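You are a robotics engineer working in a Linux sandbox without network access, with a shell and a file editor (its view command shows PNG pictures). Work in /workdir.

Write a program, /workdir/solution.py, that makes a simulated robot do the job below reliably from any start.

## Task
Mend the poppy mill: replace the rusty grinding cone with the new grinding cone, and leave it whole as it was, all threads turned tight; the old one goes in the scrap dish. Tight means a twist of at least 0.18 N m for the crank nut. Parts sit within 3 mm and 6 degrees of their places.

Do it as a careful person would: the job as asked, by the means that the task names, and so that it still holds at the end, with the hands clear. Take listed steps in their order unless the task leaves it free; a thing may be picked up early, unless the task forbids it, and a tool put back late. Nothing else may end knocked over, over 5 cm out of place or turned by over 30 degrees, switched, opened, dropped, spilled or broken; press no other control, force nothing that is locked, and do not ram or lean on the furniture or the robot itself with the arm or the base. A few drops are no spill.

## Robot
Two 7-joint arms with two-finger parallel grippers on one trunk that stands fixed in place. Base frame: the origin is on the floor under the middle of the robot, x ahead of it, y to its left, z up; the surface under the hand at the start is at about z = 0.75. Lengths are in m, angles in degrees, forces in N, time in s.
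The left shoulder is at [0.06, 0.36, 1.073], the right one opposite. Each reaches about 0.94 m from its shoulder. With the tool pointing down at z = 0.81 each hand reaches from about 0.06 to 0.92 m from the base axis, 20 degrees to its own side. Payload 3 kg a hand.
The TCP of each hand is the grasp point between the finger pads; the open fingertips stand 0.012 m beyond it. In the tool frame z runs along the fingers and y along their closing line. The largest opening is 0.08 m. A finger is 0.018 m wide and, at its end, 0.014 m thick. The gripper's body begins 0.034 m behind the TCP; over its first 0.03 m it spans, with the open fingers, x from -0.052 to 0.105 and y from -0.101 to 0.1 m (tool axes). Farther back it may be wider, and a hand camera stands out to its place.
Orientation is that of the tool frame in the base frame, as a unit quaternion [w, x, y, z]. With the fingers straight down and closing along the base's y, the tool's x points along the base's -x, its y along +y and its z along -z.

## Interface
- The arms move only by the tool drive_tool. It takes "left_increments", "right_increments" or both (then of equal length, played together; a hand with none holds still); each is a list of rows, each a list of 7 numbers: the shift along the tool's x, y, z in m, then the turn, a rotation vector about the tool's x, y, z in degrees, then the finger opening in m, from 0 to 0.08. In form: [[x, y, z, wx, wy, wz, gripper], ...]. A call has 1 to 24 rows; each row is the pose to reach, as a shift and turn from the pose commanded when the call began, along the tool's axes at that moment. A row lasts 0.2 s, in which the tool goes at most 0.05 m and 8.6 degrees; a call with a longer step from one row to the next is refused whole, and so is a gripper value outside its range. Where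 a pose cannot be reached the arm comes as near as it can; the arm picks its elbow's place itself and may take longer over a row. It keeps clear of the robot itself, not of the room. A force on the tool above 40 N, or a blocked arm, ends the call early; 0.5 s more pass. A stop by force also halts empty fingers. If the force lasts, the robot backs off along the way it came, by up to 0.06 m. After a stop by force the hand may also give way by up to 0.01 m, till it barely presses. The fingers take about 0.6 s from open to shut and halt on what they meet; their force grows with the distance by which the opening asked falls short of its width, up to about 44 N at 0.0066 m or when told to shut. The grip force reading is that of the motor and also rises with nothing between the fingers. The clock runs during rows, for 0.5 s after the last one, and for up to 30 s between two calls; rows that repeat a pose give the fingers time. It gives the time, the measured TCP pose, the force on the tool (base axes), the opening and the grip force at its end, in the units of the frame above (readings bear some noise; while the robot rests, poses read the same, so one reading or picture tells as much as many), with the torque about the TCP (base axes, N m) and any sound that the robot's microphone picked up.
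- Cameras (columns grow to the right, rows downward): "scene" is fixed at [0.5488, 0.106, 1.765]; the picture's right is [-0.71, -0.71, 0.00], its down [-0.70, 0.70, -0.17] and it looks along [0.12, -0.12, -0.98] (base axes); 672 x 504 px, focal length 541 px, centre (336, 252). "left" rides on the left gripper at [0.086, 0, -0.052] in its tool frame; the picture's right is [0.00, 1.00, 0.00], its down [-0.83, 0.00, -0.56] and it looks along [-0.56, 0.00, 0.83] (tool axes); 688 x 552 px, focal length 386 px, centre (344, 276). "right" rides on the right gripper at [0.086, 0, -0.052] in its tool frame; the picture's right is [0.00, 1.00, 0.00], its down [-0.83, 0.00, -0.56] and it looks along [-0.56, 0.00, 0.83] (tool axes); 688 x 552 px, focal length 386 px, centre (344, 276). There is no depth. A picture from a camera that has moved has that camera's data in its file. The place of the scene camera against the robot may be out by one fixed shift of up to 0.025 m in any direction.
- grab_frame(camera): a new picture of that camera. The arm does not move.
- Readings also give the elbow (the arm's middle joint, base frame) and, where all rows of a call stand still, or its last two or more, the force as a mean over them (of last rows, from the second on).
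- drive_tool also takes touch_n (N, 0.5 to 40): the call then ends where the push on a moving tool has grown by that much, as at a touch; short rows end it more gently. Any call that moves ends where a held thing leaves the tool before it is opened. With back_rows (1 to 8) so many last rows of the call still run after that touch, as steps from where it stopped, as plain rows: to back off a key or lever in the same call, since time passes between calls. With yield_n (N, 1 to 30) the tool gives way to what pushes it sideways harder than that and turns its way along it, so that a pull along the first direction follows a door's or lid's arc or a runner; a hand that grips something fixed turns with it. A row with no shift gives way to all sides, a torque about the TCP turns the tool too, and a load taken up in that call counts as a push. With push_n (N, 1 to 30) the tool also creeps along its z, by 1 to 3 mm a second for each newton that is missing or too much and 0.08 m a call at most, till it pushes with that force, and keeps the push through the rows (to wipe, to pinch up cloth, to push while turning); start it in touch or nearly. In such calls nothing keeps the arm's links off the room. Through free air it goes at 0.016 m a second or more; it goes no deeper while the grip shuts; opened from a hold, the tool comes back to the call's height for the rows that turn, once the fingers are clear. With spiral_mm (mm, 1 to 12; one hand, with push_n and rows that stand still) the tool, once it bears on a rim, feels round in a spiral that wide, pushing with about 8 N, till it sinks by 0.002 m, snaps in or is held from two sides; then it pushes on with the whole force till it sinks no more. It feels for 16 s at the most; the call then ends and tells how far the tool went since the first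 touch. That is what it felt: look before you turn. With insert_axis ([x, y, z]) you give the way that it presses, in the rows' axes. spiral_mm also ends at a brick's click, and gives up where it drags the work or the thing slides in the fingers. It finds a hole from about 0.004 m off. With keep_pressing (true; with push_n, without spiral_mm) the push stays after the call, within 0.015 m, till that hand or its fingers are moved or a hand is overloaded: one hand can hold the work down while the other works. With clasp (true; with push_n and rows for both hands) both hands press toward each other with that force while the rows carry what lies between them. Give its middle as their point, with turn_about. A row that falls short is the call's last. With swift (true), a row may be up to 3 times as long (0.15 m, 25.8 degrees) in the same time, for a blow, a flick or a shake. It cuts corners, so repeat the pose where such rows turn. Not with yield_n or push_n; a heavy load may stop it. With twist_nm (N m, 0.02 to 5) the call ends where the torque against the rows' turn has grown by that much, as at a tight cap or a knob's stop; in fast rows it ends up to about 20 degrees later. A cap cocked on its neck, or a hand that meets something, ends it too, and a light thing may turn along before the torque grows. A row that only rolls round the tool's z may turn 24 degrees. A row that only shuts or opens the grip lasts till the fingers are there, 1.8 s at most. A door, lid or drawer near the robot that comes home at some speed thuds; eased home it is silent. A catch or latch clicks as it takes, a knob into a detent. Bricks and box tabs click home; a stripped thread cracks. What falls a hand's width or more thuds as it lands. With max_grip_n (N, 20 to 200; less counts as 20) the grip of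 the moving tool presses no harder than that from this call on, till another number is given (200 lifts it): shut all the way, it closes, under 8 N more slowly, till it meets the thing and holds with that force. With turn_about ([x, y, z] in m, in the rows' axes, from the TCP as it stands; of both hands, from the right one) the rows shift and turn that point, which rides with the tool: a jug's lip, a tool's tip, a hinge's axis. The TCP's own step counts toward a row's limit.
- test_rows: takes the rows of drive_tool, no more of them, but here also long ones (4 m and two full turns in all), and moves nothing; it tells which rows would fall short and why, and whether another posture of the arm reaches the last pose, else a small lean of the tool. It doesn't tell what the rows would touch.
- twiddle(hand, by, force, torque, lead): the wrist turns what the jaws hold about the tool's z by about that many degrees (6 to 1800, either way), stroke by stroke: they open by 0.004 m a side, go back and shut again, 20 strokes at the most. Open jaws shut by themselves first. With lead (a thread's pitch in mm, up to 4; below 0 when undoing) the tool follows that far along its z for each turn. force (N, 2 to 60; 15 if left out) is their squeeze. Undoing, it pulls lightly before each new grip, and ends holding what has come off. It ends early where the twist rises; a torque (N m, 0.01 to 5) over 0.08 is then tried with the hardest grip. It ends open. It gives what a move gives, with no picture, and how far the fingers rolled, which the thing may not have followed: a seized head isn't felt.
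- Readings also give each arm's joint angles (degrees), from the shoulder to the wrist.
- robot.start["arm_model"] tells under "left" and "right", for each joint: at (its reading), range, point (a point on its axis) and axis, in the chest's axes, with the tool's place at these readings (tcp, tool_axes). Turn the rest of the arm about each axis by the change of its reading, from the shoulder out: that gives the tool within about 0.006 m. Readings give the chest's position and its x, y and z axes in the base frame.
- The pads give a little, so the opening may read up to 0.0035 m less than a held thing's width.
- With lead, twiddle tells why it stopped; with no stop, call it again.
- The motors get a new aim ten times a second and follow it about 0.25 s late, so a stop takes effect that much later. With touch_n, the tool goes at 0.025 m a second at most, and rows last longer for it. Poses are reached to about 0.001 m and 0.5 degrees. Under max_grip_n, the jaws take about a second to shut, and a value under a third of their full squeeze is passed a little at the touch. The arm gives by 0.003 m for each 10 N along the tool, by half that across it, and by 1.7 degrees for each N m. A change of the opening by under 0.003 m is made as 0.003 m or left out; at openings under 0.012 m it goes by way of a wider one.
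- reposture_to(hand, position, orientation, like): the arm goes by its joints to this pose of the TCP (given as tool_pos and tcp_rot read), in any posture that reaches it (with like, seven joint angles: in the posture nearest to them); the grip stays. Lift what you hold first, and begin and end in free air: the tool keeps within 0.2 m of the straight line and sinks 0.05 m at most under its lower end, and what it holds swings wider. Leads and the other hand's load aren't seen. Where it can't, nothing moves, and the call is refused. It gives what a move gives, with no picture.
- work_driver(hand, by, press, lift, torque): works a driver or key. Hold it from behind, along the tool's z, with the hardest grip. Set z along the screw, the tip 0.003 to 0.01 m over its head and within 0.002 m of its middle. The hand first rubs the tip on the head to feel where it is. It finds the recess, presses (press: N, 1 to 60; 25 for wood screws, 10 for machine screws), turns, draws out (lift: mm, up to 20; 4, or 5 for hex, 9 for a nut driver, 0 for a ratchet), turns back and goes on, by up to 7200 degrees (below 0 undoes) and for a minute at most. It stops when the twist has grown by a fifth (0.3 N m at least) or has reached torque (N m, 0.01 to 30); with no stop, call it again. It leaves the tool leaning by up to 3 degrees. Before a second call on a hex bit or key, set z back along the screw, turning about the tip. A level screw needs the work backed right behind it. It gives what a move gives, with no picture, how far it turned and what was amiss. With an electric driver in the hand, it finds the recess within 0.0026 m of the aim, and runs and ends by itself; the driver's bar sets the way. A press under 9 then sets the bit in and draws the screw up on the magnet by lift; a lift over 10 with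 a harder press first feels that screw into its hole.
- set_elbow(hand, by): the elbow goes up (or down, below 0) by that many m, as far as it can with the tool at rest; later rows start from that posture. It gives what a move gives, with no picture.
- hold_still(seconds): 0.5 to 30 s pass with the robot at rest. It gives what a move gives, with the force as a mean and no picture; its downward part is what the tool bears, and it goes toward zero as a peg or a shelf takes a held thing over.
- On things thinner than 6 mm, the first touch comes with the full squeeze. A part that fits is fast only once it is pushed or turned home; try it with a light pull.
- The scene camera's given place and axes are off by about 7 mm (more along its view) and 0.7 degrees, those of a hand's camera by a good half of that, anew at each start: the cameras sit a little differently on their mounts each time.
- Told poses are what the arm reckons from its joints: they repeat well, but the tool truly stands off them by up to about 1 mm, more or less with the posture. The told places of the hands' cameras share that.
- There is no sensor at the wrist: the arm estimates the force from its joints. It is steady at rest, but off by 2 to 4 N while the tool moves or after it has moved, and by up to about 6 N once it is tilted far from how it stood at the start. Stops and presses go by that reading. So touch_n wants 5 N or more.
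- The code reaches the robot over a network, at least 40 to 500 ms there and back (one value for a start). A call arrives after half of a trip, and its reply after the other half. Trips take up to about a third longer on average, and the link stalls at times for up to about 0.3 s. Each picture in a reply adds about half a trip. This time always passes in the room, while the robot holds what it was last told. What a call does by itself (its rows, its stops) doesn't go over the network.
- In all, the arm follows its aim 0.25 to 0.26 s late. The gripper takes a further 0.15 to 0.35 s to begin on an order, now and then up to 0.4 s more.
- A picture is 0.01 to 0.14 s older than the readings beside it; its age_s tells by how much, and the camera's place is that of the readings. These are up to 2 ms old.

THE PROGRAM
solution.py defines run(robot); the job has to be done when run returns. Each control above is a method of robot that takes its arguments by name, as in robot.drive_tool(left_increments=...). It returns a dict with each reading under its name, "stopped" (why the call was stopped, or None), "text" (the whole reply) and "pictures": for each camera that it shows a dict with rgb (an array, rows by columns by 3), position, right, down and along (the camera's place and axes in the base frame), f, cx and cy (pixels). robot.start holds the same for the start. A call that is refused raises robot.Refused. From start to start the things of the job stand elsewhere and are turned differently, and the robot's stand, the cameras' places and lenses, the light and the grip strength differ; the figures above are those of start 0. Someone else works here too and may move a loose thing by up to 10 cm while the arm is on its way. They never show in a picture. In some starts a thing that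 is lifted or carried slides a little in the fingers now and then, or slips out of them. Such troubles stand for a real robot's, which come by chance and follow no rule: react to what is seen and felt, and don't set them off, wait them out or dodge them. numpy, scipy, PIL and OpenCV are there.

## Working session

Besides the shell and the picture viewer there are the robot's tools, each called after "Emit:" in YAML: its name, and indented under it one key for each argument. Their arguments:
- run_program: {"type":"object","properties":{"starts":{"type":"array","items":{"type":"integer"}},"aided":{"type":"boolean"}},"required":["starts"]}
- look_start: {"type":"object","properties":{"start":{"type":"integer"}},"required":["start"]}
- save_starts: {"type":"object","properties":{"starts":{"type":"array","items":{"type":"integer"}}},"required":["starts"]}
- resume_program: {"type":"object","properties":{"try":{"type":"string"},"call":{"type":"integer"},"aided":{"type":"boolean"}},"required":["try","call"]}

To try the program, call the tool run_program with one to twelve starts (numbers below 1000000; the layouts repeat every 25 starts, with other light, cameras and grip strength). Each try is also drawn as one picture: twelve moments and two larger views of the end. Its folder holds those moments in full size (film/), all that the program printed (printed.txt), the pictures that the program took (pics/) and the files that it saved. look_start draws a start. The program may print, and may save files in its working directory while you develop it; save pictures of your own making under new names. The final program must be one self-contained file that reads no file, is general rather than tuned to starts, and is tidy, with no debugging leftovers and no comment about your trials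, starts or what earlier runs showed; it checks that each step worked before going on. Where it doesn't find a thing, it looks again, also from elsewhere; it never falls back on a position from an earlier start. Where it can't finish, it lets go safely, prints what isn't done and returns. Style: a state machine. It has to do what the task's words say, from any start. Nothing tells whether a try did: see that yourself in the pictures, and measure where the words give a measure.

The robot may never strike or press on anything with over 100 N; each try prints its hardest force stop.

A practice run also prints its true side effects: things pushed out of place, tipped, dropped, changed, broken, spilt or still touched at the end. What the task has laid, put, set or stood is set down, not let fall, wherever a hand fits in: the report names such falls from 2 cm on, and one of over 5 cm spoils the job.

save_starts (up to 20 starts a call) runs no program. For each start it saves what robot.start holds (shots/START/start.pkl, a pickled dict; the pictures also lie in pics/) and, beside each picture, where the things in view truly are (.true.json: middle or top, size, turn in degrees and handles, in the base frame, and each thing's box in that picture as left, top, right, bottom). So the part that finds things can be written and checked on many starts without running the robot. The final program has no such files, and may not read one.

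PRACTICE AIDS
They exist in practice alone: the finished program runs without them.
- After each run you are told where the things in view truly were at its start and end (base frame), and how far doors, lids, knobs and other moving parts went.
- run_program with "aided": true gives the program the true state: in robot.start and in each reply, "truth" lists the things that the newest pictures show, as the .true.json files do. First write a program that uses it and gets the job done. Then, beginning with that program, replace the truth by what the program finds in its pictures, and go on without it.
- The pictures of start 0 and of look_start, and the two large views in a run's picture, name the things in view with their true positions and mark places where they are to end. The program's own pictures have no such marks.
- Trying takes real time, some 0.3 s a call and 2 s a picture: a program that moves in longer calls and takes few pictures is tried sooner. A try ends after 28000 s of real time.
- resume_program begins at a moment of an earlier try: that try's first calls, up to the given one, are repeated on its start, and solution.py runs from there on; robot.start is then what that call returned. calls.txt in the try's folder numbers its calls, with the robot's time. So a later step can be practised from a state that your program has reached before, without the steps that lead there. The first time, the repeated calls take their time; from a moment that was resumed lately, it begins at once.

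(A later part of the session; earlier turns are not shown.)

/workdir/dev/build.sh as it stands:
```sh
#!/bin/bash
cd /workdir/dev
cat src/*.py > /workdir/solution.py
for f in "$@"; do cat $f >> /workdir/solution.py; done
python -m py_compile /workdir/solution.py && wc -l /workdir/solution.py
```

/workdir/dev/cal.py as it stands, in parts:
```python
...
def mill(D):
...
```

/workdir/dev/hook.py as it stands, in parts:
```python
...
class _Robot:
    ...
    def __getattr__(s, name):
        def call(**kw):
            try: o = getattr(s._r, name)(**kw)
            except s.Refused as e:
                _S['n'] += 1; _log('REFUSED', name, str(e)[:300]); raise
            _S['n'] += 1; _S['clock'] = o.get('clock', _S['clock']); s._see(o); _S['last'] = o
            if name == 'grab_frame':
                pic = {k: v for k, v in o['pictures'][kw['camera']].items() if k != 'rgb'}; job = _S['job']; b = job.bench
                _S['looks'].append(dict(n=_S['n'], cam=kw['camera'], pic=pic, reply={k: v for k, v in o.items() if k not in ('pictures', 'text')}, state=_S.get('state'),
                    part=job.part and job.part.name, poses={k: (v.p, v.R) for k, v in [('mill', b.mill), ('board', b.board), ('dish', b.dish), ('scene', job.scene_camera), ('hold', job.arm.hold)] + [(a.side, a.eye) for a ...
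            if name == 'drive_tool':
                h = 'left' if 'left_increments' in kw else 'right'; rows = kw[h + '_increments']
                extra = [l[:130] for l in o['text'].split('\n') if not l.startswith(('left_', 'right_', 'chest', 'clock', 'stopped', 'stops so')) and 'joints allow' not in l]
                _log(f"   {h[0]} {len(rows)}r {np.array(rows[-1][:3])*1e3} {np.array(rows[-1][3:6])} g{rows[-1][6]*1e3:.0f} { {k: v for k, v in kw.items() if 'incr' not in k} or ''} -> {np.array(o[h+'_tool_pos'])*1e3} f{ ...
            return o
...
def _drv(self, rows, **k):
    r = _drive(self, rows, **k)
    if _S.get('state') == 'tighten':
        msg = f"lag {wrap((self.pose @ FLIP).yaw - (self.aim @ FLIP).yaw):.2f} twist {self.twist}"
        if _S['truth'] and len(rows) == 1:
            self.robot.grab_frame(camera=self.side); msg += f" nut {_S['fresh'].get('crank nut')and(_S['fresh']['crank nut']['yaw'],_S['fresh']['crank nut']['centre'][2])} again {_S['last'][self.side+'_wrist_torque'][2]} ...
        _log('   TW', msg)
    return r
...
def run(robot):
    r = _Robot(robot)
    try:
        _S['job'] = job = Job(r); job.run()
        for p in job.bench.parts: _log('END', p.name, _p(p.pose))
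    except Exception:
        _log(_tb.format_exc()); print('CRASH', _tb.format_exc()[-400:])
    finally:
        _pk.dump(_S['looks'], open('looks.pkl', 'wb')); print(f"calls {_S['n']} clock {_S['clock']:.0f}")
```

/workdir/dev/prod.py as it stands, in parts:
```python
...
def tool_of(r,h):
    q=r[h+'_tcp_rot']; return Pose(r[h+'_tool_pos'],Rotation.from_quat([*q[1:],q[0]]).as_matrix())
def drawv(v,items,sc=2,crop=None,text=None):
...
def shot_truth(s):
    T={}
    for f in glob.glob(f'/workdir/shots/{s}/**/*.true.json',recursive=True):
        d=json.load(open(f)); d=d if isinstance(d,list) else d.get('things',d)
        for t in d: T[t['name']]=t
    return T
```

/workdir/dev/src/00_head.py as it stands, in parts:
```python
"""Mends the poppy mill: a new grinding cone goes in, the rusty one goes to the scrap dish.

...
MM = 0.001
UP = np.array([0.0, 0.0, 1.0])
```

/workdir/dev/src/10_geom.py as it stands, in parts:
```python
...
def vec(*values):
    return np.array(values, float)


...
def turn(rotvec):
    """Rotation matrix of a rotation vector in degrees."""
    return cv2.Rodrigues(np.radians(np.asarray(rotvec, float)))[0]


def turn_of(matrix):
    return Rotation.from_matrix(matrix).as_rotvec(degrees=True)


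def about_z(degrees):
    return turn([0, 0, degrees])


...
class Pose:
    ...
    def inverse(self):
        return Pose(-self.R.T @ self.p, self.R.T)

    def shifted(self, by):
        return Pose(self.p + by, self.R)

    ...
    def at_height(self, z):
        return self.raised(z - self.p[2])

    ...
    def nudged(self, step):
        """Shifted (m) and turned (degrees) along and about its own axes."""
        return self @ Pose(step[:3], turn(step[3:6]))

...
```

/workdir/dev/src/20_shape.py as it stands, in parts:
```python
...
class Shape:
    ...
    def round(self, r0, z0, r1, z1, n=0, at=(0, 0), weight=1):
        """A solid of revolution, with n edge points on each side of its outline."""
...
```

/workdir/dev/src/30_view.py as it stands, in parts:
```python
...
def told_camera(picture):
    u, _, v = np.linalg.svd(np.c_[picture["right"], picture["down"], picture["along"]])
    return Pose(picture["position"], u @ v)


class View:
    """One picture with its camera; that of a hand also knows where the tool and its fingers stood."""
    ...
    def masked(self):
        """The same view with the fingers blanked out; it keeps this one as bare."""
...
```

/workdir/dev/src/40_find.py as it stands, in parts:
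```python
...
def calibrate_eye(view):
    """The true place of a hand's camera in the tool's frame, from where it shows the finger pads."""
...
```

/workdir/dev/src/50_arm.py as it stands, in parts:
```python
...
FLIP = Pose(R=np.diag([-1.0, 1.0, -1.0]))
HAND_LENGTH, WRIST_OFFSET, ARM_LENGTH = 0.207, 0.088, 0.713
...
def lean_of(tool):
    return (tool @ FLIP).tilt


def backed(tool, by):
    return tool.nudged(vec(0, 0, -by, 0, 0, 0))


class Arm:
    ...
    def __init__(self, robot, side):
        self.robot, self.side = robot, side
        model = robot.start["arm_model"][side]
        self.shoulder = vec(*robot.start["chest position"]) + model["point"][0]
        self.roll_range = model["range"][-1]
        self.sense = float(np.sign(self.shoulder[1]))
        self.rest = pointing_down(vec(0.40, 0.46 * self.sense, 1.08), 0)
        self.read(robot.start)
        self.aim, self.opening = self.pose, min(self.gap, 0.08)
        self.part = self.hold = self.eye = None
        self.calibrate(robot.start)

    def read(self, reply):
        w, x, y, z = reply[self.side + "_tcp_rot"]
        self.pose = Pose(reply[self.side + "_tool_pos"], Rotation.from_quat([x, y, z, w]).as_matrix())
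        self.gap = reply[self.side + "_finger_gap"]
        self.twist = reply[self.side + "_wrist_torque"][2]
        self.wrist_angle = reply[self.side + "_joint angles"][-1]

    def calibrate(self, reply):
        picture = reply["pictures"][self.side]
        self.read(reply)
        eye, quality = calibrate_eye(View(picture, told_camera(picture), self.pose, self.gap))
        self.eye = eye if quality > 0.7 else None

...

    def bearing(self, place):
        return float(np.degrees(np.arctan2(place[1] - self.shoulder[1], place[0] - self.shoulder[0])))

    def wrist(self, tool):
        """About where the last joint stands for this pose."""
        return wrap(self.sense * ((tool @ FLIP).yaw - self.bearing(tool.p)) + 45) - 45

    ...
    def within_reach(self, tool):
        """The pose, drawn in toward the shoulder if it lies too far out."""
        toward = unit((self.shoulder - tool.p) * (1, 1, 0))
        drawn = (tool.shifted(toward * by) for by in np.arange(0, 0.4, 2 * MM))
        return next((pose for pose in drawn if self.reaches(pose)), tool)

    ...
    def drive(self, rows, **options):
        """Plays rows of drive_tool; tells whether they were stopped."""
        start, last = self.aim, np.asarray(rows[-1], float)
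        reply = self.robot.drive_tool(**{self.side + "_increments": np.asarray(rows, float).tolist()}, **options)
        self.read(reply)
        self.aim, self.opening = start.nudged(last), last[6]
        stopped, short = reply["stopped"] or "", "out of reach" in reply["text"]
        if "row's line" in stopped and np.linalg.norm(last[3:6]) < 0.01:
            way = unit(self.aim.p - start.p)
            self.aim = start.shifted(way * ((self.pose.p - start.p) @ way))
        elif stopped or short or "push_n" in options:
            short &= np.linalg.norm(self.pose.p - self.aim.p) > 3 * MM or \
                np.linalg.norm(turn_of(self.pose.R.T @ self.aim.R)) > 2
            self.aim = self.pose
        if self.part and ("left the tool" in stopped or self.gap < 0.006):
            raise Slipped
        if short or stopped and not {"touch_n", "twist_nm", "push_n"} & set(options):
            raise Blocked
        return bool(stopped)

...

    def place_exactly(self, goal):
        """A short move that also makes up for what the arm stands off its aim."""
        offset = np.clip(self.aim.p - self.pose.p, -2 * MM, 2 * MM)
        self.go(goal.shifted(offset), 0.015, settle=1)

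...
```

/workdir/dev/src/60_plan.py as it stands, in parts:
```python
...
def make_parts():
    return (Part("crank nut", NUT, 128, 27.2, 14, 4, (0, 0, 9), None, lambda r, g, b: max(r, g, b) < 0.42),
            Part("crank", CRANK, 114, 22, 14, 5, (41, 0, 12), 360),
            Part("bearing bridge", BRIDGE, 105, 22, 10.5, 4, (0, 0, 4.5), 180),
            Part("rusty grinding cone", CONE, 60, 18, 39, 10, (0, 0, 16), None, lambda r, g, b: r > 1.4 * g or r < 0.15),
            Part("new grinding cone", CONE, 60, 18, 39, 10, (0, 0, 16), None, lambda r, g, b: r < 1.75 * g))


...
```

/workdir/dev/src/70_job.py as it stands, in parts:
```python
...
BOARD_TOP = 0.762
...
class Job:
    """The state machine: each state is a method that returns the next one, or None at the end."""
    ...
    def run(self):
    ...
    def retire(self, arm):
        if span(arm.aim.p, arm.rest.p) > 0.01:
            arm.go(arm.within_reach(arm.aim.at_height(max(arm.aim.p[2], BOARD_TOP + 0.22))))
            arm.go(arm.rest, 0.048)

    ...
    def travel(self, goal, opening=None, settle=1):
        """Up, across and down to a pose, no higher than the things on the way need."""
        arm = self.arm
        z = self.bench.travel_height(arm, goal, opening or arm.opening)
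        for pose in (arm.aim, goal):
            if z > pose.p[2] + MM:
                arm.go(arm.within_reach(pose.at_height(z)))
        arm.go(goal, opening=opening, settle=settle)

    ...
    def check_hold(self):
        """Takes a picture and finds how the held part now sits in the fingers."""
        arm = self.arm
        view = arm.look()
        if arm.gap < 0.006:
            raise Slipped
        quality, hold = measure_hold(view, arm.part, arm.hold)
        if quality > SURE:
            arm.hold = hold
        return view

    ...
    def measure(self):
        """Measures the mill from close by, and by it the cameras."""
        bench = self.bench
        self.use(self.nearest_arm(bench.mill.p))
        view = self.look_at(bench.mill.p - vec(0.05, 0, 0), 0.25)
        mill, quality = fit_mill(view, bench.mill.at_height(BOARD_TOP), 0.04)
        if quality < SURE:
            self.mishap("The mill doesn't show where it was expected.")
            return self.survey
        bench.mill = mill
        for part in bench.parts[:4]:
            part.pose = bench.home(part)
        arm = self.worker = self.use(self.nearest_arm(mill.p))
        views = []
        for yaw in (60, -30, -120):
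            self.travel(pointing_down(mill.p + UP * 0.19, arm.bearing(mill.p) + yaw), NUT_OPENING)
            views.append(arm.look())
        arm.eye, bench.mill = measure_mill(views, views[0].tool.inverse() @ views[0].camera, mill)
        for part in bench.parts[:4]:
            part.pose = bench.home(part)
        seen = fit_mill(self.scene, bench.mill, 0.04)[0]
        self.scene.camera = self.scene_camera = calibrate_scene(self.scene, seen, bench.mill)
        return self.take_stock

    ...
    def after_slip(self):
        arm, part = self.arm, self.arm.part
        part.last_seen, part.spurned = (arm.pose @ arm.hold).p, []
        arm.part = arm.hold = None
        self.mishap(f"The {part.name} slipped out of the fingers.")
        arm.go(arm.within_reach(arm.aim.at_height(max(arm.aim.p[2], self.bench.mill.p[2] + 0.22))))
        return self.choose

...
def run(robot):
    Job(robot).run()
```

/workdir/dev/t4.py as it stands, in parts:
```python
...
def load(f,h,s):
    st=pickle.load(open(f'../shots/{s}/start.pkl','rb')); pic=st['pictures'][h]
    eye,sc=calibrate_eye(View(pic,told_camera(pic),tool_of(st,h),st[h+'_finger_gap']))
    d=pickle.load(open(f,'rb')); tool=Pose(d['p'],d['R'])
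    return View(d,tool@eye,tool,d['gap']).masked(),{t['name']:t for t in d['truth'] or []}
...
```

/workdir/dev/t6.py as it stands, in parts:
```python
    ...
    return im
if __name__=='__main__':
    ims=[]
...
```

```bash
cd /workdir/dev; cat > mock.py <<'EOF'
import prod; from prod import *
class Refused(Exception): pass
class Mock:
    Refused=Refused
    def __init__(s,n):
        s.start=pickle.load(open(f'../shots/{n}/start.pkl','rb')); s.T=shot_truth(n); s.o=dict(s.start); s.clock=0; s.calls=0
        s.pose={h:tool_of(s.start,h) for h in('left','right')}; s.gap={'left':.08,'right':.08}; s.turns=0; s.job=None; s.pics=0; s.notes=[]
    def reply(s,stopped=None):
        for h,p in s.pose.items():
            q=Rotation.from_matrix(p.R).as_quat(); s.o[h+'_tcp_rot']=[q[3],*q[:3]]; s.o[h+'_tool_pos']=p.p; s.o[h+'_finger_gap']=s.gap[h]
            arm=[a for a in s.job.arms if a.side==h][0]; s.o[h+'_joint angles']=[0]*6+[arm.wrist(p)]; s.o[h+'_wrist_torque']=[0,0,max(0,-s.turns*360*.02+.15)]
        s.o['stopped']=stopped; s.o['text']=''; s.calls+=1; return s.o
    def grab_frame(s,camera): s.pics+=1; s.clock+=.3; return s.reply()
    def drive_tool(s,**kw):
        h='left' if 'left_increments' in kw else 'right'; rows=np.array(kw[h+'_increments']); arm=[a for a in s.job.arms if a.side==h][0]; b=s.job.bench
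        assert len(rows)<=24,len(rows); prev=np.zeros(7); p0=s.pose[h]; stop=None
        for r in rows:
            a=np.linalg.norm(turn_of(turn(prev[3:6]).T@turn(r[3:6]))); roll=np.abs(r[[0,1,3,4]]).max()<1e-9
            assert np.linalg.norm(r[:3]-prev[:3])<=.05 and a<=(24 if roll else 8.6),(r,prev,a)
            s.pose[h]=p=p0.nudged(r); s.clock+=.2 if 'touch_n' not in kw else max(.2,np.linalg.norm(r[:3]-prev[:3])/.025)
            j=backed(p,HAND_LENGTH).p-arm.shoulder; al=j@p.axis; st=np.hypot(np.linalg.norm(j-al*p.axis)-WRIST_OFFSET,al)
            if st>.7135 or not -209<arm.wrist(p)<119: s.notes.append(f'REACH {h} {p.p*1e3} {st:.4f} {arm.wrist(p):.0f}')
            part=s.job.part or b.nut; s.gap[h]=r[6] if r[6]>0 else part.width
            if r[6]==0 and part is b.nut and s.job.threaded:
                s.turns+=-(r[5]-prev[5])/360
                if 'touch_n' in kw and r[2]<-.002 and s.turns<6.5: stop="row's line"; break
                if 'twist_nm' in kw and s.turns<0.02: s.turns=0; stop='torque'; break
            elif part is b.nut and not s.job.threaded: s.turns=6.4
            prev=r
        s.clock+=.8; return s.reply(stop)
def go(n,verbose=False,shift=None):
    r=Mock(n); T=r.T; mill=Pose((*T['crank nut']['centre'][:2],.762),about_z(-90)) if 'crank nut' in T else Pose((*T['poppy mill']['centre'][:2],.762),about_z(-90))
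    cone=Pose(vec(*T['grinding cone']['centre'])-UP*.022) if 'grinding cone' in T else Pose(mill.p+vec(-.1,-.15,0)); dish=mill.shifted(vec(-.055,.205,0))
    if shift is not None: cone=cone.shifted(shift[0]); dish=dish.shifted(shift[1])
    prod.calibrate_eye=lambda v:(Pose((.086,0,-.052)),1); prod.find_mill=prod.fit_mill=lambda *a:(mill,1); prod.measure_mill=lambda v,e,m:(e,mill); prod.calibrate_scene=lambda v,*a:v.camera
    prod.find_board=lambda *a:mill.shifted(vec(.03,0,0)); prod.find_dish=prod.fit_dish=lambda *a:(dish,1); prod.hunt=lambda *a:[(1,cone)]; prod.judge=lambda *a:1
    prod.recognise=lambda b,p,v,g,*a:(1,g); prod.recognise_on_spindle=lambda b,p,v:(1,p.pose); prod.measure_hold=lambda v,p,h:(1,h); prod.refine=lambda v,s,p,*a:p
    r.job=job=Job(r); log=[]
    for name in('pick','park','scrap','fit','unscrew','screw','lower'):
        def w(name=name,f=getattr(job,name)):
            def g(*a):
                t=time.time(); x=f(*a); log.append(f"{name}:{job.part.name[:7]}:{job.arm.side[0]}@{np.round(job.arm.aim.p*1e3).astype(int)}y{(job.arm.aim@FLIP).yaw:.0f}l{lean_of(job.arm.aim):.0f}({time.time()-t:.1f})"); return x
            return g
        if name!='scrap' and name!='park': setattr(job,name,w())
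    t=time.time(); job.run(); print(n,mill.p[:2],cone.p[:2],f'calls {r.calls} pics {r.pics} clock {r.clock:.0f} cpu {time.time()-t:.0f}',len(log),r.notes[:2])
    if verbose: print(*log,sep='\n')
if __name__=='__main__':
    for n in map(int,sys.argv[1:]): go(n,len(sys.argv)<4)
EOF
python mock.py 0 1
```

```text
The mill is mended and the rusty cone lies in the scrap dish.
0 [0.77 0.02] [ 0.63 -0.18] calls 203 pics 36 clock 359 cpu 9 17 []
unscrew:crank n:l@[765  20 918]y84l0(0.1)
lower:crank n:l@[575  40 805]y-32l0(0.0)
pick:crank:l@[765  20 890]y-90l0(0.2)
lower:crank:l@[575 201 805]y-90l0(0.0)
pick:bearing:l@[765  20 878]y-90l0(0.2)
lower:bearing:l@[535 -20 802]y-45l0(0.0)
pick:rusty g:l@[765  20 869]y-45l0(2.9)
lower:rusty g:l@[710 225 854]y-45l0(0.0)
pick:new gri:l@[ 633 -185  801]y-75l0(0.7)
fit:new gri:l@[765  20 915]y-55l0(0.2)
pick:bearing:l@[535 -20 763]y-45l0(0.2)
fit:bearing:l@[765  20 924]y-90l0(0.2)
pick:crank:l@[575 201 764]y-90l0(0.2)
fit:crank:l@[765  20 934]y-90l0(0.2)
pick:crank n:l@[575  40 764]y-75l0(0.9)
fit:crank n:l@[765  20 956]y-69l0(0.2)
screw:crank n:l@[765  20 947]y-10l0(0.2)
The mill is mended and the rusty cone lies in the scrap dish.
1 [ 0.77 -0.08] [ 0.69 -0.25] calls 204 pics 36 clock 362 cpu 9 17 ['REACH right [765. -80. 952.] 0.6758 120', 'REACH right [765. -80. 952.] 0.6758 120']
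unscrew:crank n:r@[765 -80 918]y-138l0(0.1)
lower:crank n:r@[575 -80 805]y29l0(0.0)
pick:crank:r@[765 -80 890]y90l0(0.2)
lower:crank:r@[ 555 -199  805]y90l0(0.0)
pick:bearing:r@[765 -80 878]y90l0(0.2)
lower:bearing:r@[535 -20 802]y45l0(0.0)
pick:rusty g:r@[765 -80 869]y30l0(3.1)
lower:rusty g:r@[700 118 854]y30l0(0.0)
pick:new gri:r@[ 695 -246  801]y30l0(0.6)
fit:new gri:r@[765 -80 915]y40l0(0.2)
pick:bearing:r@[535 -20 763]y45l0(0.2)
fit:bearing:r@[765 -80 924]y90l0(0.2)
pick:crank:r@[ 555 -199  764]y90l0(0.2)
fit:crank:r@[765 -80 934]y90l0(0.2)
pick:crank n:r@[575 -80 764]y60l0(0.8)
fit:crank n:r@[765 -80 956]y53l0(0.2)
screw:crank n:r@[765 -80 947]y127l0(0.2)
```

```bash
cd /workdir/dev; sed -i 's/for yaw in (60, -30, -120):/for yaw in (80, 0, -80):/' src/70_job.py; ./build.sh hook.py; (python mock.py 0 1 2 3 4 5 6 7 8 9 10 11 12 | grep -v "^The mill is" & python mock.py 13 14 15 16 17 18 19 20 21 22 23 24 | grep -v "^The mill is"; wait) 2>&1 | cut -c1-220
```

```text
1650 /workdir/solution.py
13 [ 0.77 -0.08] [ 0.66 -0.23] calls 202 pics 36 clock 365 cpu 9 17 []
14 [0.77 0.02] [ 0.7  -0.21] calls 221 pics 40 clock 390 cpu 10 20 []
15 [ 0.77 -0.03] [ 0.64 -0.25] calls 203 pics 36 clock 364 cpu 8 17 []
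16 [ 0.77 -0.03] [ 0.73 -0.24] calls 203 pics 36 clock 363 cpu 8 17 []
17 [ 0.77 -0.08] [ 0.67 -0.22] calls 202 pics 36 clock 360 cpu 9 17 []
18 [0.77 0.02] [ 0.61 -0.16] calls 203 pics 36 clock 360 cpu 9 17 []
19 [0.77 0.07] [ 0.68 -0.2 ] calls 220 pics 40 clock 390 cpu 9 20 []
20 [0.77 0.07] [0.65 0.03] calls 200 pics 36 clock 356 cpu 10 17 []
21 [ 0.77 -0.03] [ 0.69 -0.26] calls 203 pics 36 clock 361 cpu 8 17 []
22 [ 0.77 -0.08] [ 0.69 -0.25] calls 204 pics 36 clock 366 cpu 34 17 []
23 [0.77 0.02] [ 0.73 -0.14] calls 221 pics 40 clock 389 cpu 10 20 []
24 [ 0.77 -0.03] [ 0.71 -0.27] calls 203 pics 36 clock 361 cpu 10 17 []
```

```bash
cd /workdir/dev; python mock.py 0 1 2 3 4 5 6 > /tmp/a.txt 2>&1 & cd /workdir/dev; python mock.py 7 8 9 10 11 12 > /tmp/b.txt 2>&1; wait; cat /tmp/a.txt /tmp/b.txt | grep -v "^The mill is" | cut -c1-220
```

```text
0 [0.77 0.02] [ 0.63 -0.18] calls 203 pics 36 clock 360 cpu 8 17 []
1 [ 0.77 -0.08] [ 0.69 -0.25] calls 204 pics 36 clock 362 cpu 7 17 []
2 [0.77 0.02] [ 0.7  -0.21] calls 221 pics 40 clock 387 cpu 8 20 []
3 [ 0.77 -0.08] [ 0.64 -0.22] calls 204 pics 36 clock 364 cpu 6 17 []
4 [ 0.77 -0.08] [ 0.7 -0.2] calls 204 pics 36 clock 363 cpu 6 17 []
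5 [ 0.77 -0.08] [ 0.65 -0.12] calls 202 pics 36 clock 369 cpu 7 17 []
6 [0.77 0.07] [ 0.7  -0.06] calls 203 pics 36 clock 361 cpu 9 17 []
7 [0.77 0.02] [ 0.64 -0.05] calls 200 pics 36 clock 357 cpu 10 17 []
8 [0.81 0.12] [ 0.79 -0.05] calls 221 pics 40 clock 389 cpu 10 20 []
9 [0.77 0.02] [ 0.73 -0.15] calls 220 pics 40 clock 388 cpu 11 20 []
10 [0.77 0.02] [ 0.66 -0.14] calls 203 pics 36 clock 359 cpu 9 17 []
11 [ 0.77 -0.08] [ 0.65 -0.26] calls 204 pics 36 clock 362 cpu 9 17 []
12 [ 0.77 -0.08] [ 0.7  -0.23] calls 204 pics 36 clock 368 cpu 9 17 []
```

Emit:
run_program:
  starts: [0,1,8,18,19,21]
  aided: true

```text
start 0: the program ran to its end; ended at 11 s after 7 calls; force stops 0; side effects: none; picture: runs/010_start0/film.png
truly, at the start (base frame, m): grinding cone middle [0.633, -0.185, 0.784], turned 134.0 degrees; bearing bridge middle [0.765, 0.02, 0.871], turned -90.0 degrees; mill crank middle [0.765, -0.022, 0.897], turned -90.0 degrees; crank nut middle [0.765, 0.02, 0.898], turned -90.0 degrees; rusty grinding cone middle [0.765, 0.02, 0.844], turned -90.0 degrees; dish top [0.71, 0.225, 0.766], turned -90.0 degrees; scrap dish middle [0.71, 0.225, 0.771], turned -90.0 degrees; poppy mill middle [0.765, 0.02, 0.832], turned -90.0 degrees
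truly, at the end (base frame, m): grinding cone middle [0.633, -0.185, 0.784], turned 134.0 degrees; bearing bridge middle [0.765, 0.02, 0.871], turned -90.0 degrees; mill crank middle [0.765, -0.022, 0.897], turned -90.0 degrees; crank nut middle [0.765, 0.02, 0.898], turned -90.0 degrees; rusty grinding cone middle [0.765, 0.02, 0.844], turned -90.0 degrees; dish top [0.71, 0.225, 0.766], turned -90.0 degrees; poppy mill middle [0.765, 0.02, 0.832], turned -90.0 degrees; mill work board middle [0.795, 0.02, 0.756], turned -90.0 degrees; scrap dish middle [0.71, 0.225, 0.771], turned -90.0 degrees
CRASH  measure
    view = self.look_at(bench.mill.p - vec(0.05, 0, 0), 0.25)
  File "solution.py", line 1190, in look_at
    return arm.look()
           ~~~~~~~~^^
  File "solution.py", line 650, in look
    self.read(reply)
    ~~~~~~~~~^^^^^^^
  File "solution.py", line 636, in read
    w, x, y, z = reply[self.side + "_tcp_rot"]
                 ~~~~~^^^^^^^^^^^^^^^^^^^^^^^^
KeyError: 'left_tcp_rot'

calls 7 clock 10

start 1: the program ran to its end; ended at 11 s after 7 calls; force stops 0; side effects: none; picture: runs/010_start1/film.png
truly, at the start (base frame, m): grinding cone middle [0.695, -0.246, 0.784], turned -116.0 degrees; bearing bridge middle [0.765, -0.08, 0.871], turned -90.0 degrees; mill crank middle [0.765, -0.122, 0.897], turned -90.0 degrees; crank nut middle [0.765, -0.08, 0.898], turned -90.0 degrees; rusty grinding cone middle [0.765, -0.08, 0.844], turned -90.0 degrees; dish top [0.71, 0.125, 0.766], turned -90.0 degrees; scrap dish middle [0.71, 0.125, 0.771], turned -90.0 degrees; poppy mill middle [0.765, -0.08, 0.832], turned -90.0 degrees; mill work board middle [0.795, -0.08, 0.756], turned -90.0 degrees
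truly, at the end (base frame, m): grinding cone middle [0.695, -0.246, 0.784], turned -116.0 degrees; bearing bridge middle [0.765, -0.08, 0.871], turned -90.0 degrees; mill crank middle [0.765, -0.122, 0.897], turned -90.0 degrees; crank nut middle [0.765, -0.08, 0.898], turned -90.0 degrees; rusty grinding cone middle [0.765, -0.08, 0.844], turned -90.0 degrees; dish top [0.71, 0.125, 0.766], turned -90.0 degrees; poppy mill middle [0.765, -0.08, 0.832], turned -90.0 degrees; mill work board middle [0.795, -0.08, 0.756], turned -90.0 degrees; scrap dish middle [0.71, 0.125, 0.771], turned -90.0 degrees; mill leaflet middle [1.077, -0.066, 0.883], turned -91.0 degrees
CRASH measure
    view = self.look_at(bench.mill.p - vec(0.05, 0, 0), 0.25)
  File "solution.py", line 1190, in look_at
    return arm.look()
           ~~~~~~~~^^
  File "solution.py", line 650, in look
    self.read(reply)
    ~~~~~~~~~^^^^^^^
  File "solution.py", line 636, in read
    w, x, y, z = reply[self.side + "_tcp_rot"]
                 ~~~~~^^^^^^^^^^^^^^^^^^^^^^^^
KeyError: 'right_tcp_rot'

calls 7 clock 11

start 8: the program ran to its end; ended at 14 s after 7 calls; force stops 0; side effects: none; picture: runs/010_start8/film.png
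truly, at the start (base frame, m): grinding cone middle [0.785, -0.051, 0.784], turned -112.0 degrees; bearing bridge middle [0.815, 0.12, 0.871], turned -90.0 degrees; mill crank middle [0.815, 0.079, 0.897], turned -90.0 degrees; crank nut middle [0.815, 0.12, 0.898], turned -90.0 degrees; rusty grinding cone middle [0.815, 0.12, 0.844], turned -90.0 degrees; dish top [0.76, 0.325, 0.766], turned -90.0 degrees; scrap dish middle [0.76, 0.325, 0.771], turned -90.0 degrees
truly, at the end (base frame, m): grinding cone middle [0.785, -0.051, 0.784], turned -112.0 degrees; bearing bridge middle [0.815, 0.12, 0.871], turned -90.0 degrees; mill crank middle [0.815, 0.079, 0.897], turned -90.0 degrees; crank nut middle [0.815, 0.12, 0.898], turned -90.0 degrees; rusty grinding cone middle [0.815, 0.12, 0.844], turned -90.0 degrees; dish top [0.76, 0.325, 0.766], turned -90.0 degrees; poppy mill middle [0.815, 0.12, 0.832], turned -90.0 degrees; mill work board middle [0.845, 0.12, 0.756], turned -90.0 degrees; scrap dish middle [0.76, 0.325, 0.771], turned -90.0 degrees; mill leaflet middle [1.129, 0.107, 0.883], turned -89.0 degrees
CRASH  measure
    view = self.look_at(bench.mill.p - vec(0.05, 0, 0), 0.25)
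  File "solution.py", line 1190, in look_at
    return arm.look()
           ~~~~~~~~^^
  File "solution.py", line 650, in look
    self.read(reply)
    ~~~~~~~~~^^^^^^^
  File "solution.py", line 636, in read
    w, x, y, z = reply[self.side + "_tcp_rot"]
                 ~~~~~^^^^^^^^^^^^^^^^^^^^^^^^
KeyError: 'left_tcp_rot'

calls 7 clock 13

start 18: the program ran to its end; ended at 10 s after 7 calls; force stops 0; side effects: none; picture: runs/010_start18/film.png
truly, at the start (base frame, m): grinding cone middle [0.615, -0.159, 0.779], turned -23.0 degrees; bearing bridge middle [0.765, 0.02, 0.871], turned -90.0 degrees; mill crank middle [0.765, -0.022, 0.897], turned -90.0 degrees; crank nut middle [0.765, 0.02, 0.898], turned -90.0 degrees; rusty grinding cone middle [0.765, 0.02, 0.844], turned -90.0 degrees; dish top [0.71, 0.225, 0.766], turned -90.0 degrees; scrap dish middle [0.71, 0.225, 0.771], turned -90.0 degrees
truly, at the end (base frame, m): grinding cone middle [0.615, -0.159, 0.779], turned -23.0 degrees; bearing bridge middle [0.765, 0.02, 0.871], turned -90.0 degrees; mill crank middle [0.765, -0.022, 0.897], turned -90.0 degrees; crank nut middle [0.765, 0.02, 0.898], turned -90.0 degrees; rusty grinding cone middle [0.765, 0.02, 0.844], turned -90.0 degrees; dish top [0.71, 0.225, 0.766], turned -90.0 degrees; poppy mill middle [0.765, 0.02, 0.832], turned -90.0 degrees; mill work board middle [0.795, 0.02, 0.756], turned -90.0 degrees; scrap dish middle [0.71, 0.225, 0.771], turned -90.0 degrees; mill leaflet middle [1.082, -0.004, 0.883], turned -91.0 degrees
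CRASH  measure
    view = self.look_at(bench.mill.p - vec(0.05, 0, 0), 0.25)
  File "solution.py", line 1190, in look_at
    return arm.look()
           ~~~~~~~~^^
  File "solution.py", line 650, in look
    self.read(reply)
    ~~~~~~~~~^^^^^^^
  File "solution.py", line 636, in read
    w, x, y, z = reply[self.side + "_tcp_rot"]
                 ~~~~~^^^^^^^^^^^^^^^^^^^^^^^^
KeyError: 'left_tcp_rot'

calls 7 clock 10

start 19: the program ran to its end; ended at 11 s after 7 calls; force stops 0; side effects: none; picture: runs/010_start19/film.png
truly, at the start (base frame, m): grinding cone middle [0.68, -0.203, 0.784], turned 67.0 degrees; bearing bridge middle [0.765, 0.07, 0.871], turned -90.0 degrees; mill crank middle [0.765, 0.028, 0.897], turned -90.0 degrees; crank nut middle [0.765, 0.07, 0.898], turned -90.0 degrees; rusty grinding cone middle [0.765, 0.07, 0.844], turned -90.0 degrees; dish top [0.71, 0.275, 0.766], turned -90.0 degrees; scrap dish middle [0.71, 0.275, 0.771], turned -90.0 degrees; poppy mill middle [0.765, 0.07, 0.832], turned -90.0 degrees
truly, at the end (base frame, m): grinding cone middle [0.68, -0.203, 0.784], turned 67.0 degrees; bearing bridge middle [0.765, 0.07, 0.871], turned -90.0 degrees; mill crank middle [0.765, 0.028, 0.897], turned -90.0 degrees; crank nut middle [0.765, 0.07, 0.898], turned -90.0 degrees; rusty grinding cone middle [0.765, 0.07, 0.844], turned -90.0 degrees; dish top [0.71, 0.275, 0.766], turned -90.0 degrees; poppy mill middle [0.765, 0.07, 0.832], turned -90.0 degrees; mill work board middle [0.795, 0.07, 0.756], turned -90.0 degrees; scrap dish middle [0.71, 0.275, 0.771], turned -90.0 degrees; mill leaflet middle [1.082, 0.101, 0.883], turned -89.0 degrees
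CRASH  measure
    view = self.look_at(bench.mill.p - vec(0.05, 0, 0), 0.25)
  File "solution.py", line 1190, in look_at
    return arm.look()
           ~~~~~~~~^^
  File "solution.py", line 650, in look
    self.read(reply)
    ~~~~~~~~~^^^^^^^
  File "solution.py", line 636, in read
    w, x, y, z = reply[self.side + "_tcp_rot"]
                 ~~~~~^^^^^^^^^^^^^^^^^^^^^^^^
KeyError: 'left_tcp_rot'

calls 7 clock 10

start 21: the program ran to its end; ended at 11 s after 7 calls; force stops 0; side effects: none; picture: runs/010_start21/film.png
truly, at the start (base frame, m): grinding cone middle [0.694, -0.262, 0.784], turned 69.0 degrees; bearing bridge middle [0.765, -0.03, 0.871], turned -90.0 degrees; mill crank middle [0.765, -0.072, 0.897], turned -90.0 degrees; crank nut middle [0.765, -0.03, 0.898], turned -90.0 degrees; rusty grinding cone middle [0.765, -0.03, 0.844], turned -90.0 degrees; dish top [0.71, 0.175, 0.766], turned -90.0 degrees; scrap dish middle [0.71, 0.175, 0.771], turned -90.0 degrees; poppy mill middle [0.765, -0.03, 0.832], turned -90.0 degrees
truly, at the end (base frame, m): grinding cone middle [0.694, -0.262, 0.784], turned 69.0 degrees; bearing bridge middle [0.765, -0.03, 0.871], turned -90.0 degrees; mill crank middle [0.765, -0.072, 0.897], turned -90.0 degrees; crank nut middle [0.765, -0.03, 0.898], turned -90.0 degrees; rusty grinding cone middle [0.765, -0.03, 0.844], turned -90.0 degrees; dish top [0.71, 0.175, 0.766], turned -90.0 degrees; poppy mill middle [0.765, -0.03, 0.832], turned -90.0 degrees; mill work board middle [0.795, -0.03, 0.756], turned -90.0 degrees; scrap dish middle [0.71, 0.175, 0.771], turned -90.0 degrees; mill leaflet middle [1.085, -0.03, 0.883], turned -90.0 degrees
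CRASH measure
    view = self.look_at(bench.mill.p - vec(0.05, 0, 0), 0.25)
  File "solution.py", line 1190, in look_at
    return arm.look()
           ~~~~~~~~^^
  File "solution.py", line 650, in look
    self.read(reply)
    ~~~~~~~~~^^^^^^^
  File "solution.py", line 636, in read
    w, x, y, z = reply[self.side + "_tcp_rot"]
                 ~~~~~^^^^^^^^^^^^^^^^^^^^^^^^
KeyError: 'right_tcp_rot'

calls 7 clock 11
```

```bash
cd /workdir/dev; cat ../runs/010_start0/log.txt | cut -c1-250; python - <<'EOF'
from prod import *
L=pickle.load(open('../runs/010_start0/looks.pkl','rb')); print(L[-1]['pic'],L[-1]['reply'].keys())
for s in (1,2,5,19):
    st=pickle.load(open(f'../shots/{s}/start.pkl','rb'))
    for n in('m0','m1','m2','m3','m4'):
        d=pickle.load(open(f'../runs/009_start{s}/{n}.pkl','rb')); h='left' if d['p'][1]>0 else 'right'
        mount=tool_of(st,h).inverse()@told_camera(st['pictures'][h]); t=told_camera(d)@mount.inverse()
        print(s,n,(t.p-d['p'])*1e3,turn_of(t.R@d['R'].T),end=' | ')
    print()
EOF
```

```text
[0 0] STATE survey None
[1 1]    l 1r [0. 0. 0.] [0. 0. 0.] g80  -> [ 532.1  290.1 1061.9] f[-0.1  0.1 -0.1] tz-0.01 gap80.2 gf0.1 q7 7.5  
[2 3]    l 5r [132.1 169.9 -18.1] [0. 0. 0.] g80  -> [ 399.7  459.6 1079.8] f[ 0.5 -1.8 -1.4] tz0.04 gap80.2 gf0.0 q7 -11.7  
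[3 4]    r 1r [0. 0. 0.] [0. 0. 0.] g80  -> [ 618.1 -311.3 1072.8] f[ 1.3  0.1 -0.1] tz-0.04 gap80.2 gf0.1 q7 5.1  
[4 6]    r 6r [ 217.8 -148.8   -7.3] [ 0.   0.  -0.1] g80  -> [ 400.2 -459.3 1079.7] f[-0.6  1.7 -1.4] tz-0.1 gap80.2 gf0.1 q7 -10.7  
[5 6]   fit_mill q0.83 [742.7  20.7 770.1] y-90.4 t0.0 (0.5s)
[5 6] STATE measure None
[6 10]    l 14r [-259.7 -421.6   59.9] [ 0.   0.  28.2] g50  -> [ 659.6   38.1 1019.9] f[-0.9 -0.3 -1.7] tz-0.05 gap50.2 gf0.1 q7 3.9  
[7 10] Traceback (most recent call last):
  File "solution.py", line 1645, in run
    _S['job'] = job = Job(r); job.run()
                              ~~~~~~~^^
  File "solution.py", line 1139, in run
    state = state()
  File "solution.py", line 1609, in g
    _S['state'] = name; _log('STATE', name, self.part and self.part.name, *[x for x in a if isinstance(x, np.ndarray)]); return f(self, *a, **k)
                                                                                                                                ~^^^^^^^^^^^^^^^
  File "solution.py", line 1225, in measure
    view = self.look_at(bench.mill.p - vec(0.05, 0, 0), 0.25)
  File "solution.py", line 1190, in look_at
    return arm.look()
           ~~~~~~~~^^
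  File "solution.py", line 650, in look
    self.read(reply)
    ~~~~~~~~~^^^^^^^
  File "solution.py", line 636, in read
    w, x, y, z = reply[self.side + "_tcp_rot"]
                 ~~~~~^^^^^^^^^^^^^^^^^^^^^^^^
KeyError: 'left_tcp_rot'

{'position': array([0.58, 0.08, 1.07]), 'right': array([0.47, 0.88, 0.  ]), 'down': array([ 0.73, -0.39,  0.56]), 'along': array([ 0.49, -0.26, -0.83]), 'f': 386.4, 'cx': 344.0, 'cy': 276.0, 'age_s': 0.025} dict_keys(['stopped', 'taken', 'truth'])
1 m0 [-0.49  0.1  -0.09] [-0.   -0.01 -0.  ] | 1 m1 [-0.39 -0.23 -0.18] [-0.02 -0.01 -0.  ] | 1 m2 [ 0.84 -0.27 -0.25] [ 0.05 -0.01 -0.23] | 1 m3 [-0.24  1.6  -0.12] [0.09 0.01 0.5 ] | 1 m4 [ 0.63  1.81 -0.01] [ 0.17 -0.02  0.06] | 
2 m0 [ 0.13 -0.12 -0.62] [ 0.   -0.04 -0.01] | 2 m1 [ 0.34  0.23 -0.69] [ 0.03 -0.05 -0.06] | 2 m2 [-0.55 -0.17 -0.29] [ 0.01  0.07 -0.16] | 2 m3 [-0.4  -0.83  0.05] [-0.13 -0.11  0.18] | 2 m4 [-0.22 -0.06  0.48] [-0.15 -0.03  0.11] | 
5 m0 [0.01 0.16 0.02] [-0.   -0.02 -0.02] | 5 m1 [ 0.21  0.09 -0.19] [ 0.   -0.01 -0.01] | 5 m2 [-0.54  0.26  0.15] [-0.09 -0.06 -0.38] | 5 m3 [ 0.15 -0.68  0.15] [ 0.05 -0.08  0.56] | 5 m4 [-0.15 -1.25 -0.21] [ 0.14 -0.14  0.05] | 
19 m0 [ 0.09 -1.04 -0.29] [-0.01  0.01 -0.02] | 19 m1 [-0.27 -0.07 -0.72] [0.03 0.08 0.05] | 19 m2 [-0.08 -0.35  0.13] [-0.15  0.07 -0.2 ] | 19 m3 [0.53 0.22 0.06] [ 0.07 -0.14  0.33] | 19 m4 [-0.12  0.1   0.2 ] [ 0.   -0.09  0.24] | 
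```

```bash
cd /workdir/dev; python - <<'EOF'
p='src/50_arm.py'; s=open(p).read()
old=s[s.index("    def calibrate(self, reply):"):s.index("    def bearing(")]
s=s.replace(old,'''    def calibrate(self, picture):
        eye, quality = calibrate_eye(View(picture, told_camera(picture), self.pose, self.gap))
        self.eye = eye if quality > 0.7 else None

    def look(self):
        picture = self.robot.grab_frame(camera=self.side)["pictures"][self.side]
        self.pose = told_camera(picture) @ self.mount.inverse()
        if self.eye is None:
            self.calibrate(picture)
        return View(picture, self.pose @ (self.eye or self.mount), self.pose, self.gap).masked()

''')
s=s.replace("        self.calibrate(robot.start)\n",'''        self.mount = self.pose.inverse() @ told_camera(robot.start["pictures"][side])
        self.calibrate(robot.start["pictures"][side])
''')
s=s.replace('''    def place_exactly(''','''    def rise_to(self, z):
        if z > self.aim.p[2] + MM:
            self.go(self.within_reach(self.aim.at_height(z)))

    def place_exactly(''')
open(p,'w').write(s)
p='src/70_job.py'; s=open(p).read()
s=s.replace("            arm.go(arm.within_reach(arm.aim.at_height(max(arm.aim.p[2], BOARD_TOP + 0.22))))","            arm.rise_to(BOARD_TOP + 0.22)")
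s=s.replace("        arm.go(arm.within_reach(arm.aim.at_height(max(arm.aim.p[2], self.bench.mill.p[2] + 0.22))))","        arm.rise_to(self.bench.mill.p[2] + 0.22)")
s=s.replace('''        for pose in (arm.aim, goal):
            if z > pose.p[2] + MM:
                arm.go(arm.within_reach(pose.at_height(z)))
''','''        arm.rise_to(z)
        if z > goal.p[2] + MM:
            arm.go(arm.within_reach(goal.at_height(z)))
''')
s=s.replace('''        if arm.gap < 0.006:
            raise Slipped
        quality, hold''','''        quality, hold''')
open(p,'w').write(s)
p='hook.py'; s=open(p).read()
s=s.replace("reply={k: v for k, v in o.items() if k not in ('pictures', 'text')}","truth=o.get('truth'), gaps={a.side: a.gap for a in job.arms}, mounts={a.side: (a.mount.p, a.mount.R) for a in job.arms}")
s=s.replace(" again {_S['last'][self.side+'_wrist_torque'][2]}","")
s=s.replace("_tb.format_exc()[-400:]","_tb.format_exc()[-120:]")
open(p,'w').write(s)
p='mock.py'; s=open(p).read()
s=s.replace("def grab_frame(s,camera): s.pics+=1; s.clock+=.3; return s.reply()","""def grab_frame(s,camera):
        s.pics+=1; s.clock+=.3; pic=dict(s.start['pictures'][camera])
        if camera!='scene':
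            c=s.pose[camera]@tool_of(s.start,camera).inverse()@told_camera(pic); pic.update(position=c.p,right=c.R[:,0],down=c.R[:,1],along=c.R[:,2])
        return dict(pictures={camera:pic})""")
open(p,'w').write(s)
EOF
python mock.py 0 1 8 | cut -c1-200; ./build.sh hook.py
```

```text
The mill is mended and the rusty cone lies in the scrap dish.
0 [0.77 0.02] [ 0.63 -0.18] calls 165 pics 36 clock 358 cpu 6 17 []
The mill is mended and the rusty cone lies in the scrap dish.
1 [ 0.77 -0.08] [ 0.69 -0.25] calls 166 pics 36 clock 360 cpu 5 17 []
The mill is mended and the rusty cone lies in the scrap dish.
8 [0.81 0.12] [ 0.79 -0.05] calls 179 pics 40 clock 387 cpu 6 20 []
1649 /workdir/solution.py
```

Emit:
run_program:
  starts: [0,1,8,18]
  aided: true

```text
start 0: the program ran to its end; ended at 422 s after 245 calls; force stops 0; side effects: none; picture: runs/011_start0/film.png
truly, at the start (base frame, m): grinding cone middle [0.633, -0.185, 0.784], turned 134.0 degrees; bearing bridge middle [0.765, 0.02, 0.871], turned -90.0 degrees; mill crank middle [0.765, -0.022, 0.897], turned -90.0 degrees; crank nut middle [0.765, 0.02, 0.898], turned -90.0 degrees; rusty grinding cone middle [0.765, 0.02, 0.844], turned -90.0 degrees; dish top [0.71, 0.225, 0.766], turned -90.0 degrees; scrap dish middle [0.71, 0.225, 0.771], turned -90.0 degrees; poppy mill middle [0.765, 0.02, 0.832], turned -90.0 degrees
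truly, at the end (base frame, m): grinding cone middle [0.765, 0.02, 0.844], turned 147.0 degrees; bearing bridge middle [0.765, 0.02, 0.871], turned -90.0 degrees; mill crank middle [0.765, -0.021, 0.897], turned -90.0 degrees; crank nut middle [0.765, 0.02, 0.898], turned -95.0 degrees; rusty grinding cone middle [0.709, 0.227, 0.788], turned -90.0 degrees; dish top [0.71, 0.225, 0.766], turned -90.0 degrees
The mill is mended and the rusty cone lies in the scrap dish.
calls 245 clock 422

start 1: the program ran to its end; ended at 127 s after 50 calls; force stops 0; side effects: pm crank is still touched; picture: runs/011_start1/film.png
truly, at the start (base frame, m): grinding cone middle [0.695, -0.246, 0.784], turned -116.0 degrees; bearing bridge middle [0.765, -0.08, 0.871], turned -90.0 degrees; mill crank middle [0.765, -0.122, 0.897], turned -90.0 degrees; crank nut middle [0.765, -0.08, 0.898], turned -90.0 degrees; rusty grinding cone middle [0.765, -0.08, 0.844], turned -90.0 degrees; dish top [0.71, 0.125, 0.766], turned -90.0 degrees; scrap dish middle [0.71, 0.125, 0.771], turned -90.0 degrees; poppy mill middle [0.765, -0.08, 0.832], turned -90.0 degrees; mill work board middle [0.795, -0.08, 0.756], turned -90.0 degrees
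truly, at the end (base frame, m): grinding cone middle [0.695, -0.246, 0.784], turned -116.0 degrees; bearing bridge middle [0.765, -0.08, 0.871], turned -90.0 degrees; mill crank middle [0.765, -0.121, 0.934], turned -90.0 degrees; crank nut middle [0.575, -0.1, 0.758], turned -86.0 degrees; rusty grinding cone middle [0.765, -0.08, 0.844], turned -90.0 degrees; dish top [0.71, 0.125, 0.766], turned -90.0 degrees; poppy mill middle [0.765, -0.08, 0.832], turned -90.0 degrees; mill work board middle [0.795, -0.08, 0.756], turned -90.0 degrees; scrap dish middle [0.71, 0.125, 0.771], turned -90.0 degrees; mill leaflet middle [1.077, -0.066, 0.883], turned -91.0 degrees
CRASH .0) /io/opencv/modules/imgproc/src/imgwarp.cpp:1703: error: (-215:Assertion failed) !_map1.empty() in function 'remap'


calls 50 clock 126

start 8: the program ran to its end; ended at 359 s after 162 calls; force stops 0; side effects: none; picture: runs/011_start8/film.png
truly, at the start (base frame, m): grinding cone middle [0.785, -0.051, 0.784], turned -112.0 degrees; bearing bridge middle [0.815, 0.12, 0.871], turned -90.0 degrees; mill crank middle [0.815, 0.079, 0.897], turned -90.0 degrees; crank nut middle [0.815, 0.12, 0.898], turned -90.0 degrees; rusty grinding cone middle [0.815, 0.12, 0.844], turned -90.0 degrees; dish top [0.76, 0.325, 0.766], turned -90.0 degrees; scrap dish middle [0.76, 0.325, 0.771], turned -90.0 degrees
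truly, at the end (base frame, m): grinding cone middle [0.815, 0.12, 0.844], turned -92.0 degrees; bearing bridge middle [0.585, 0.079, 0.761], turned -54.0 degrees; mill crank middle [0.625, 0.26, 0.771], turned -91.0 degrees; crank nut middle [0.625, 0.14, 0.758], turned 45.0 degrees; rusty grinding cone middle [0.759, 0.325, 0.788], turned -99.0 degrees; dish top [0.76, 0.325, 0.766], turned -90.0 degrees
The new grinding cone slipped out of the fingers.
The bearing bridge slipped out of the fingers.
Not finished: no hand gets at the bearing bridge.
calls 162 clock 359

start 18: the program ran to its end; ended at 551 s after 346 calls; force stops 0; side effects: none; picture: runs/011_start18/film.png
truly, at the start (base frame, m): grinding cone middle [0.615, -0.159, 0.779], turned -23.0 degrees; bearing bridge middle [0.765, 0.02, 0.871], turned -90.0 degrees; mill crank middle [0.765, -0.022, 0.897], turned -90.0 degrees; crank nut middle [0.765, 0.02, 0.898], turned -90.0 degrees; rusty grinding cone middle [0.765, 0.02, 0.844], turned -90.0 degrees; dish top [0.71, 0.225, 0.766], turned -90.0 degrees; scrap dish middle [0.71, 0.225, 0.771], turned -90.0 degrees
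truly, at the end (base frame, m): grinding cone middle [0.762, 0.023, 0.844], turned -2.0 degrees; bearing bridge middle [0.763, 0.023, 0.871], turned -89.0 degrees; mill crank middle [0.724, 0.009, 0.897], turned -161.0 degrees; crank nut middle [0.763, 0.023, 0.898], turned -102.0 degrees; rusty grinding cone middle [0.706, 0.229, 0.788], turned -89.0 degrees; dish top [0.71, 0.225, 0.766], turned -90.0 degrees
The new grinding cone isn't where it was expected.
The new grinding cone met something on its way to its seat.
The new grinding cone met something on its way to its seat.
The new grinding cone met something on its way to its seat.
The new grinding cone met something on its way to its seat.
The new grinding cone met something on its way to its seat.
The bearing bridge met something on its way to its seat.
The bearing bridge met something on its way to its seat.
The bearing bridge met something on its way to its seat.
The bearing bridge met something on its way to its seat.
The bearing bridge met something on its way to its seat.
The bearing bridge met something on its way to its seat.
The bearing bridge met something on its way to its seat.
The crank nut met something on its way to its seat.
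The mill is mended and the rusty cone lies in the scrap dish.
calls 346 clock 551
```

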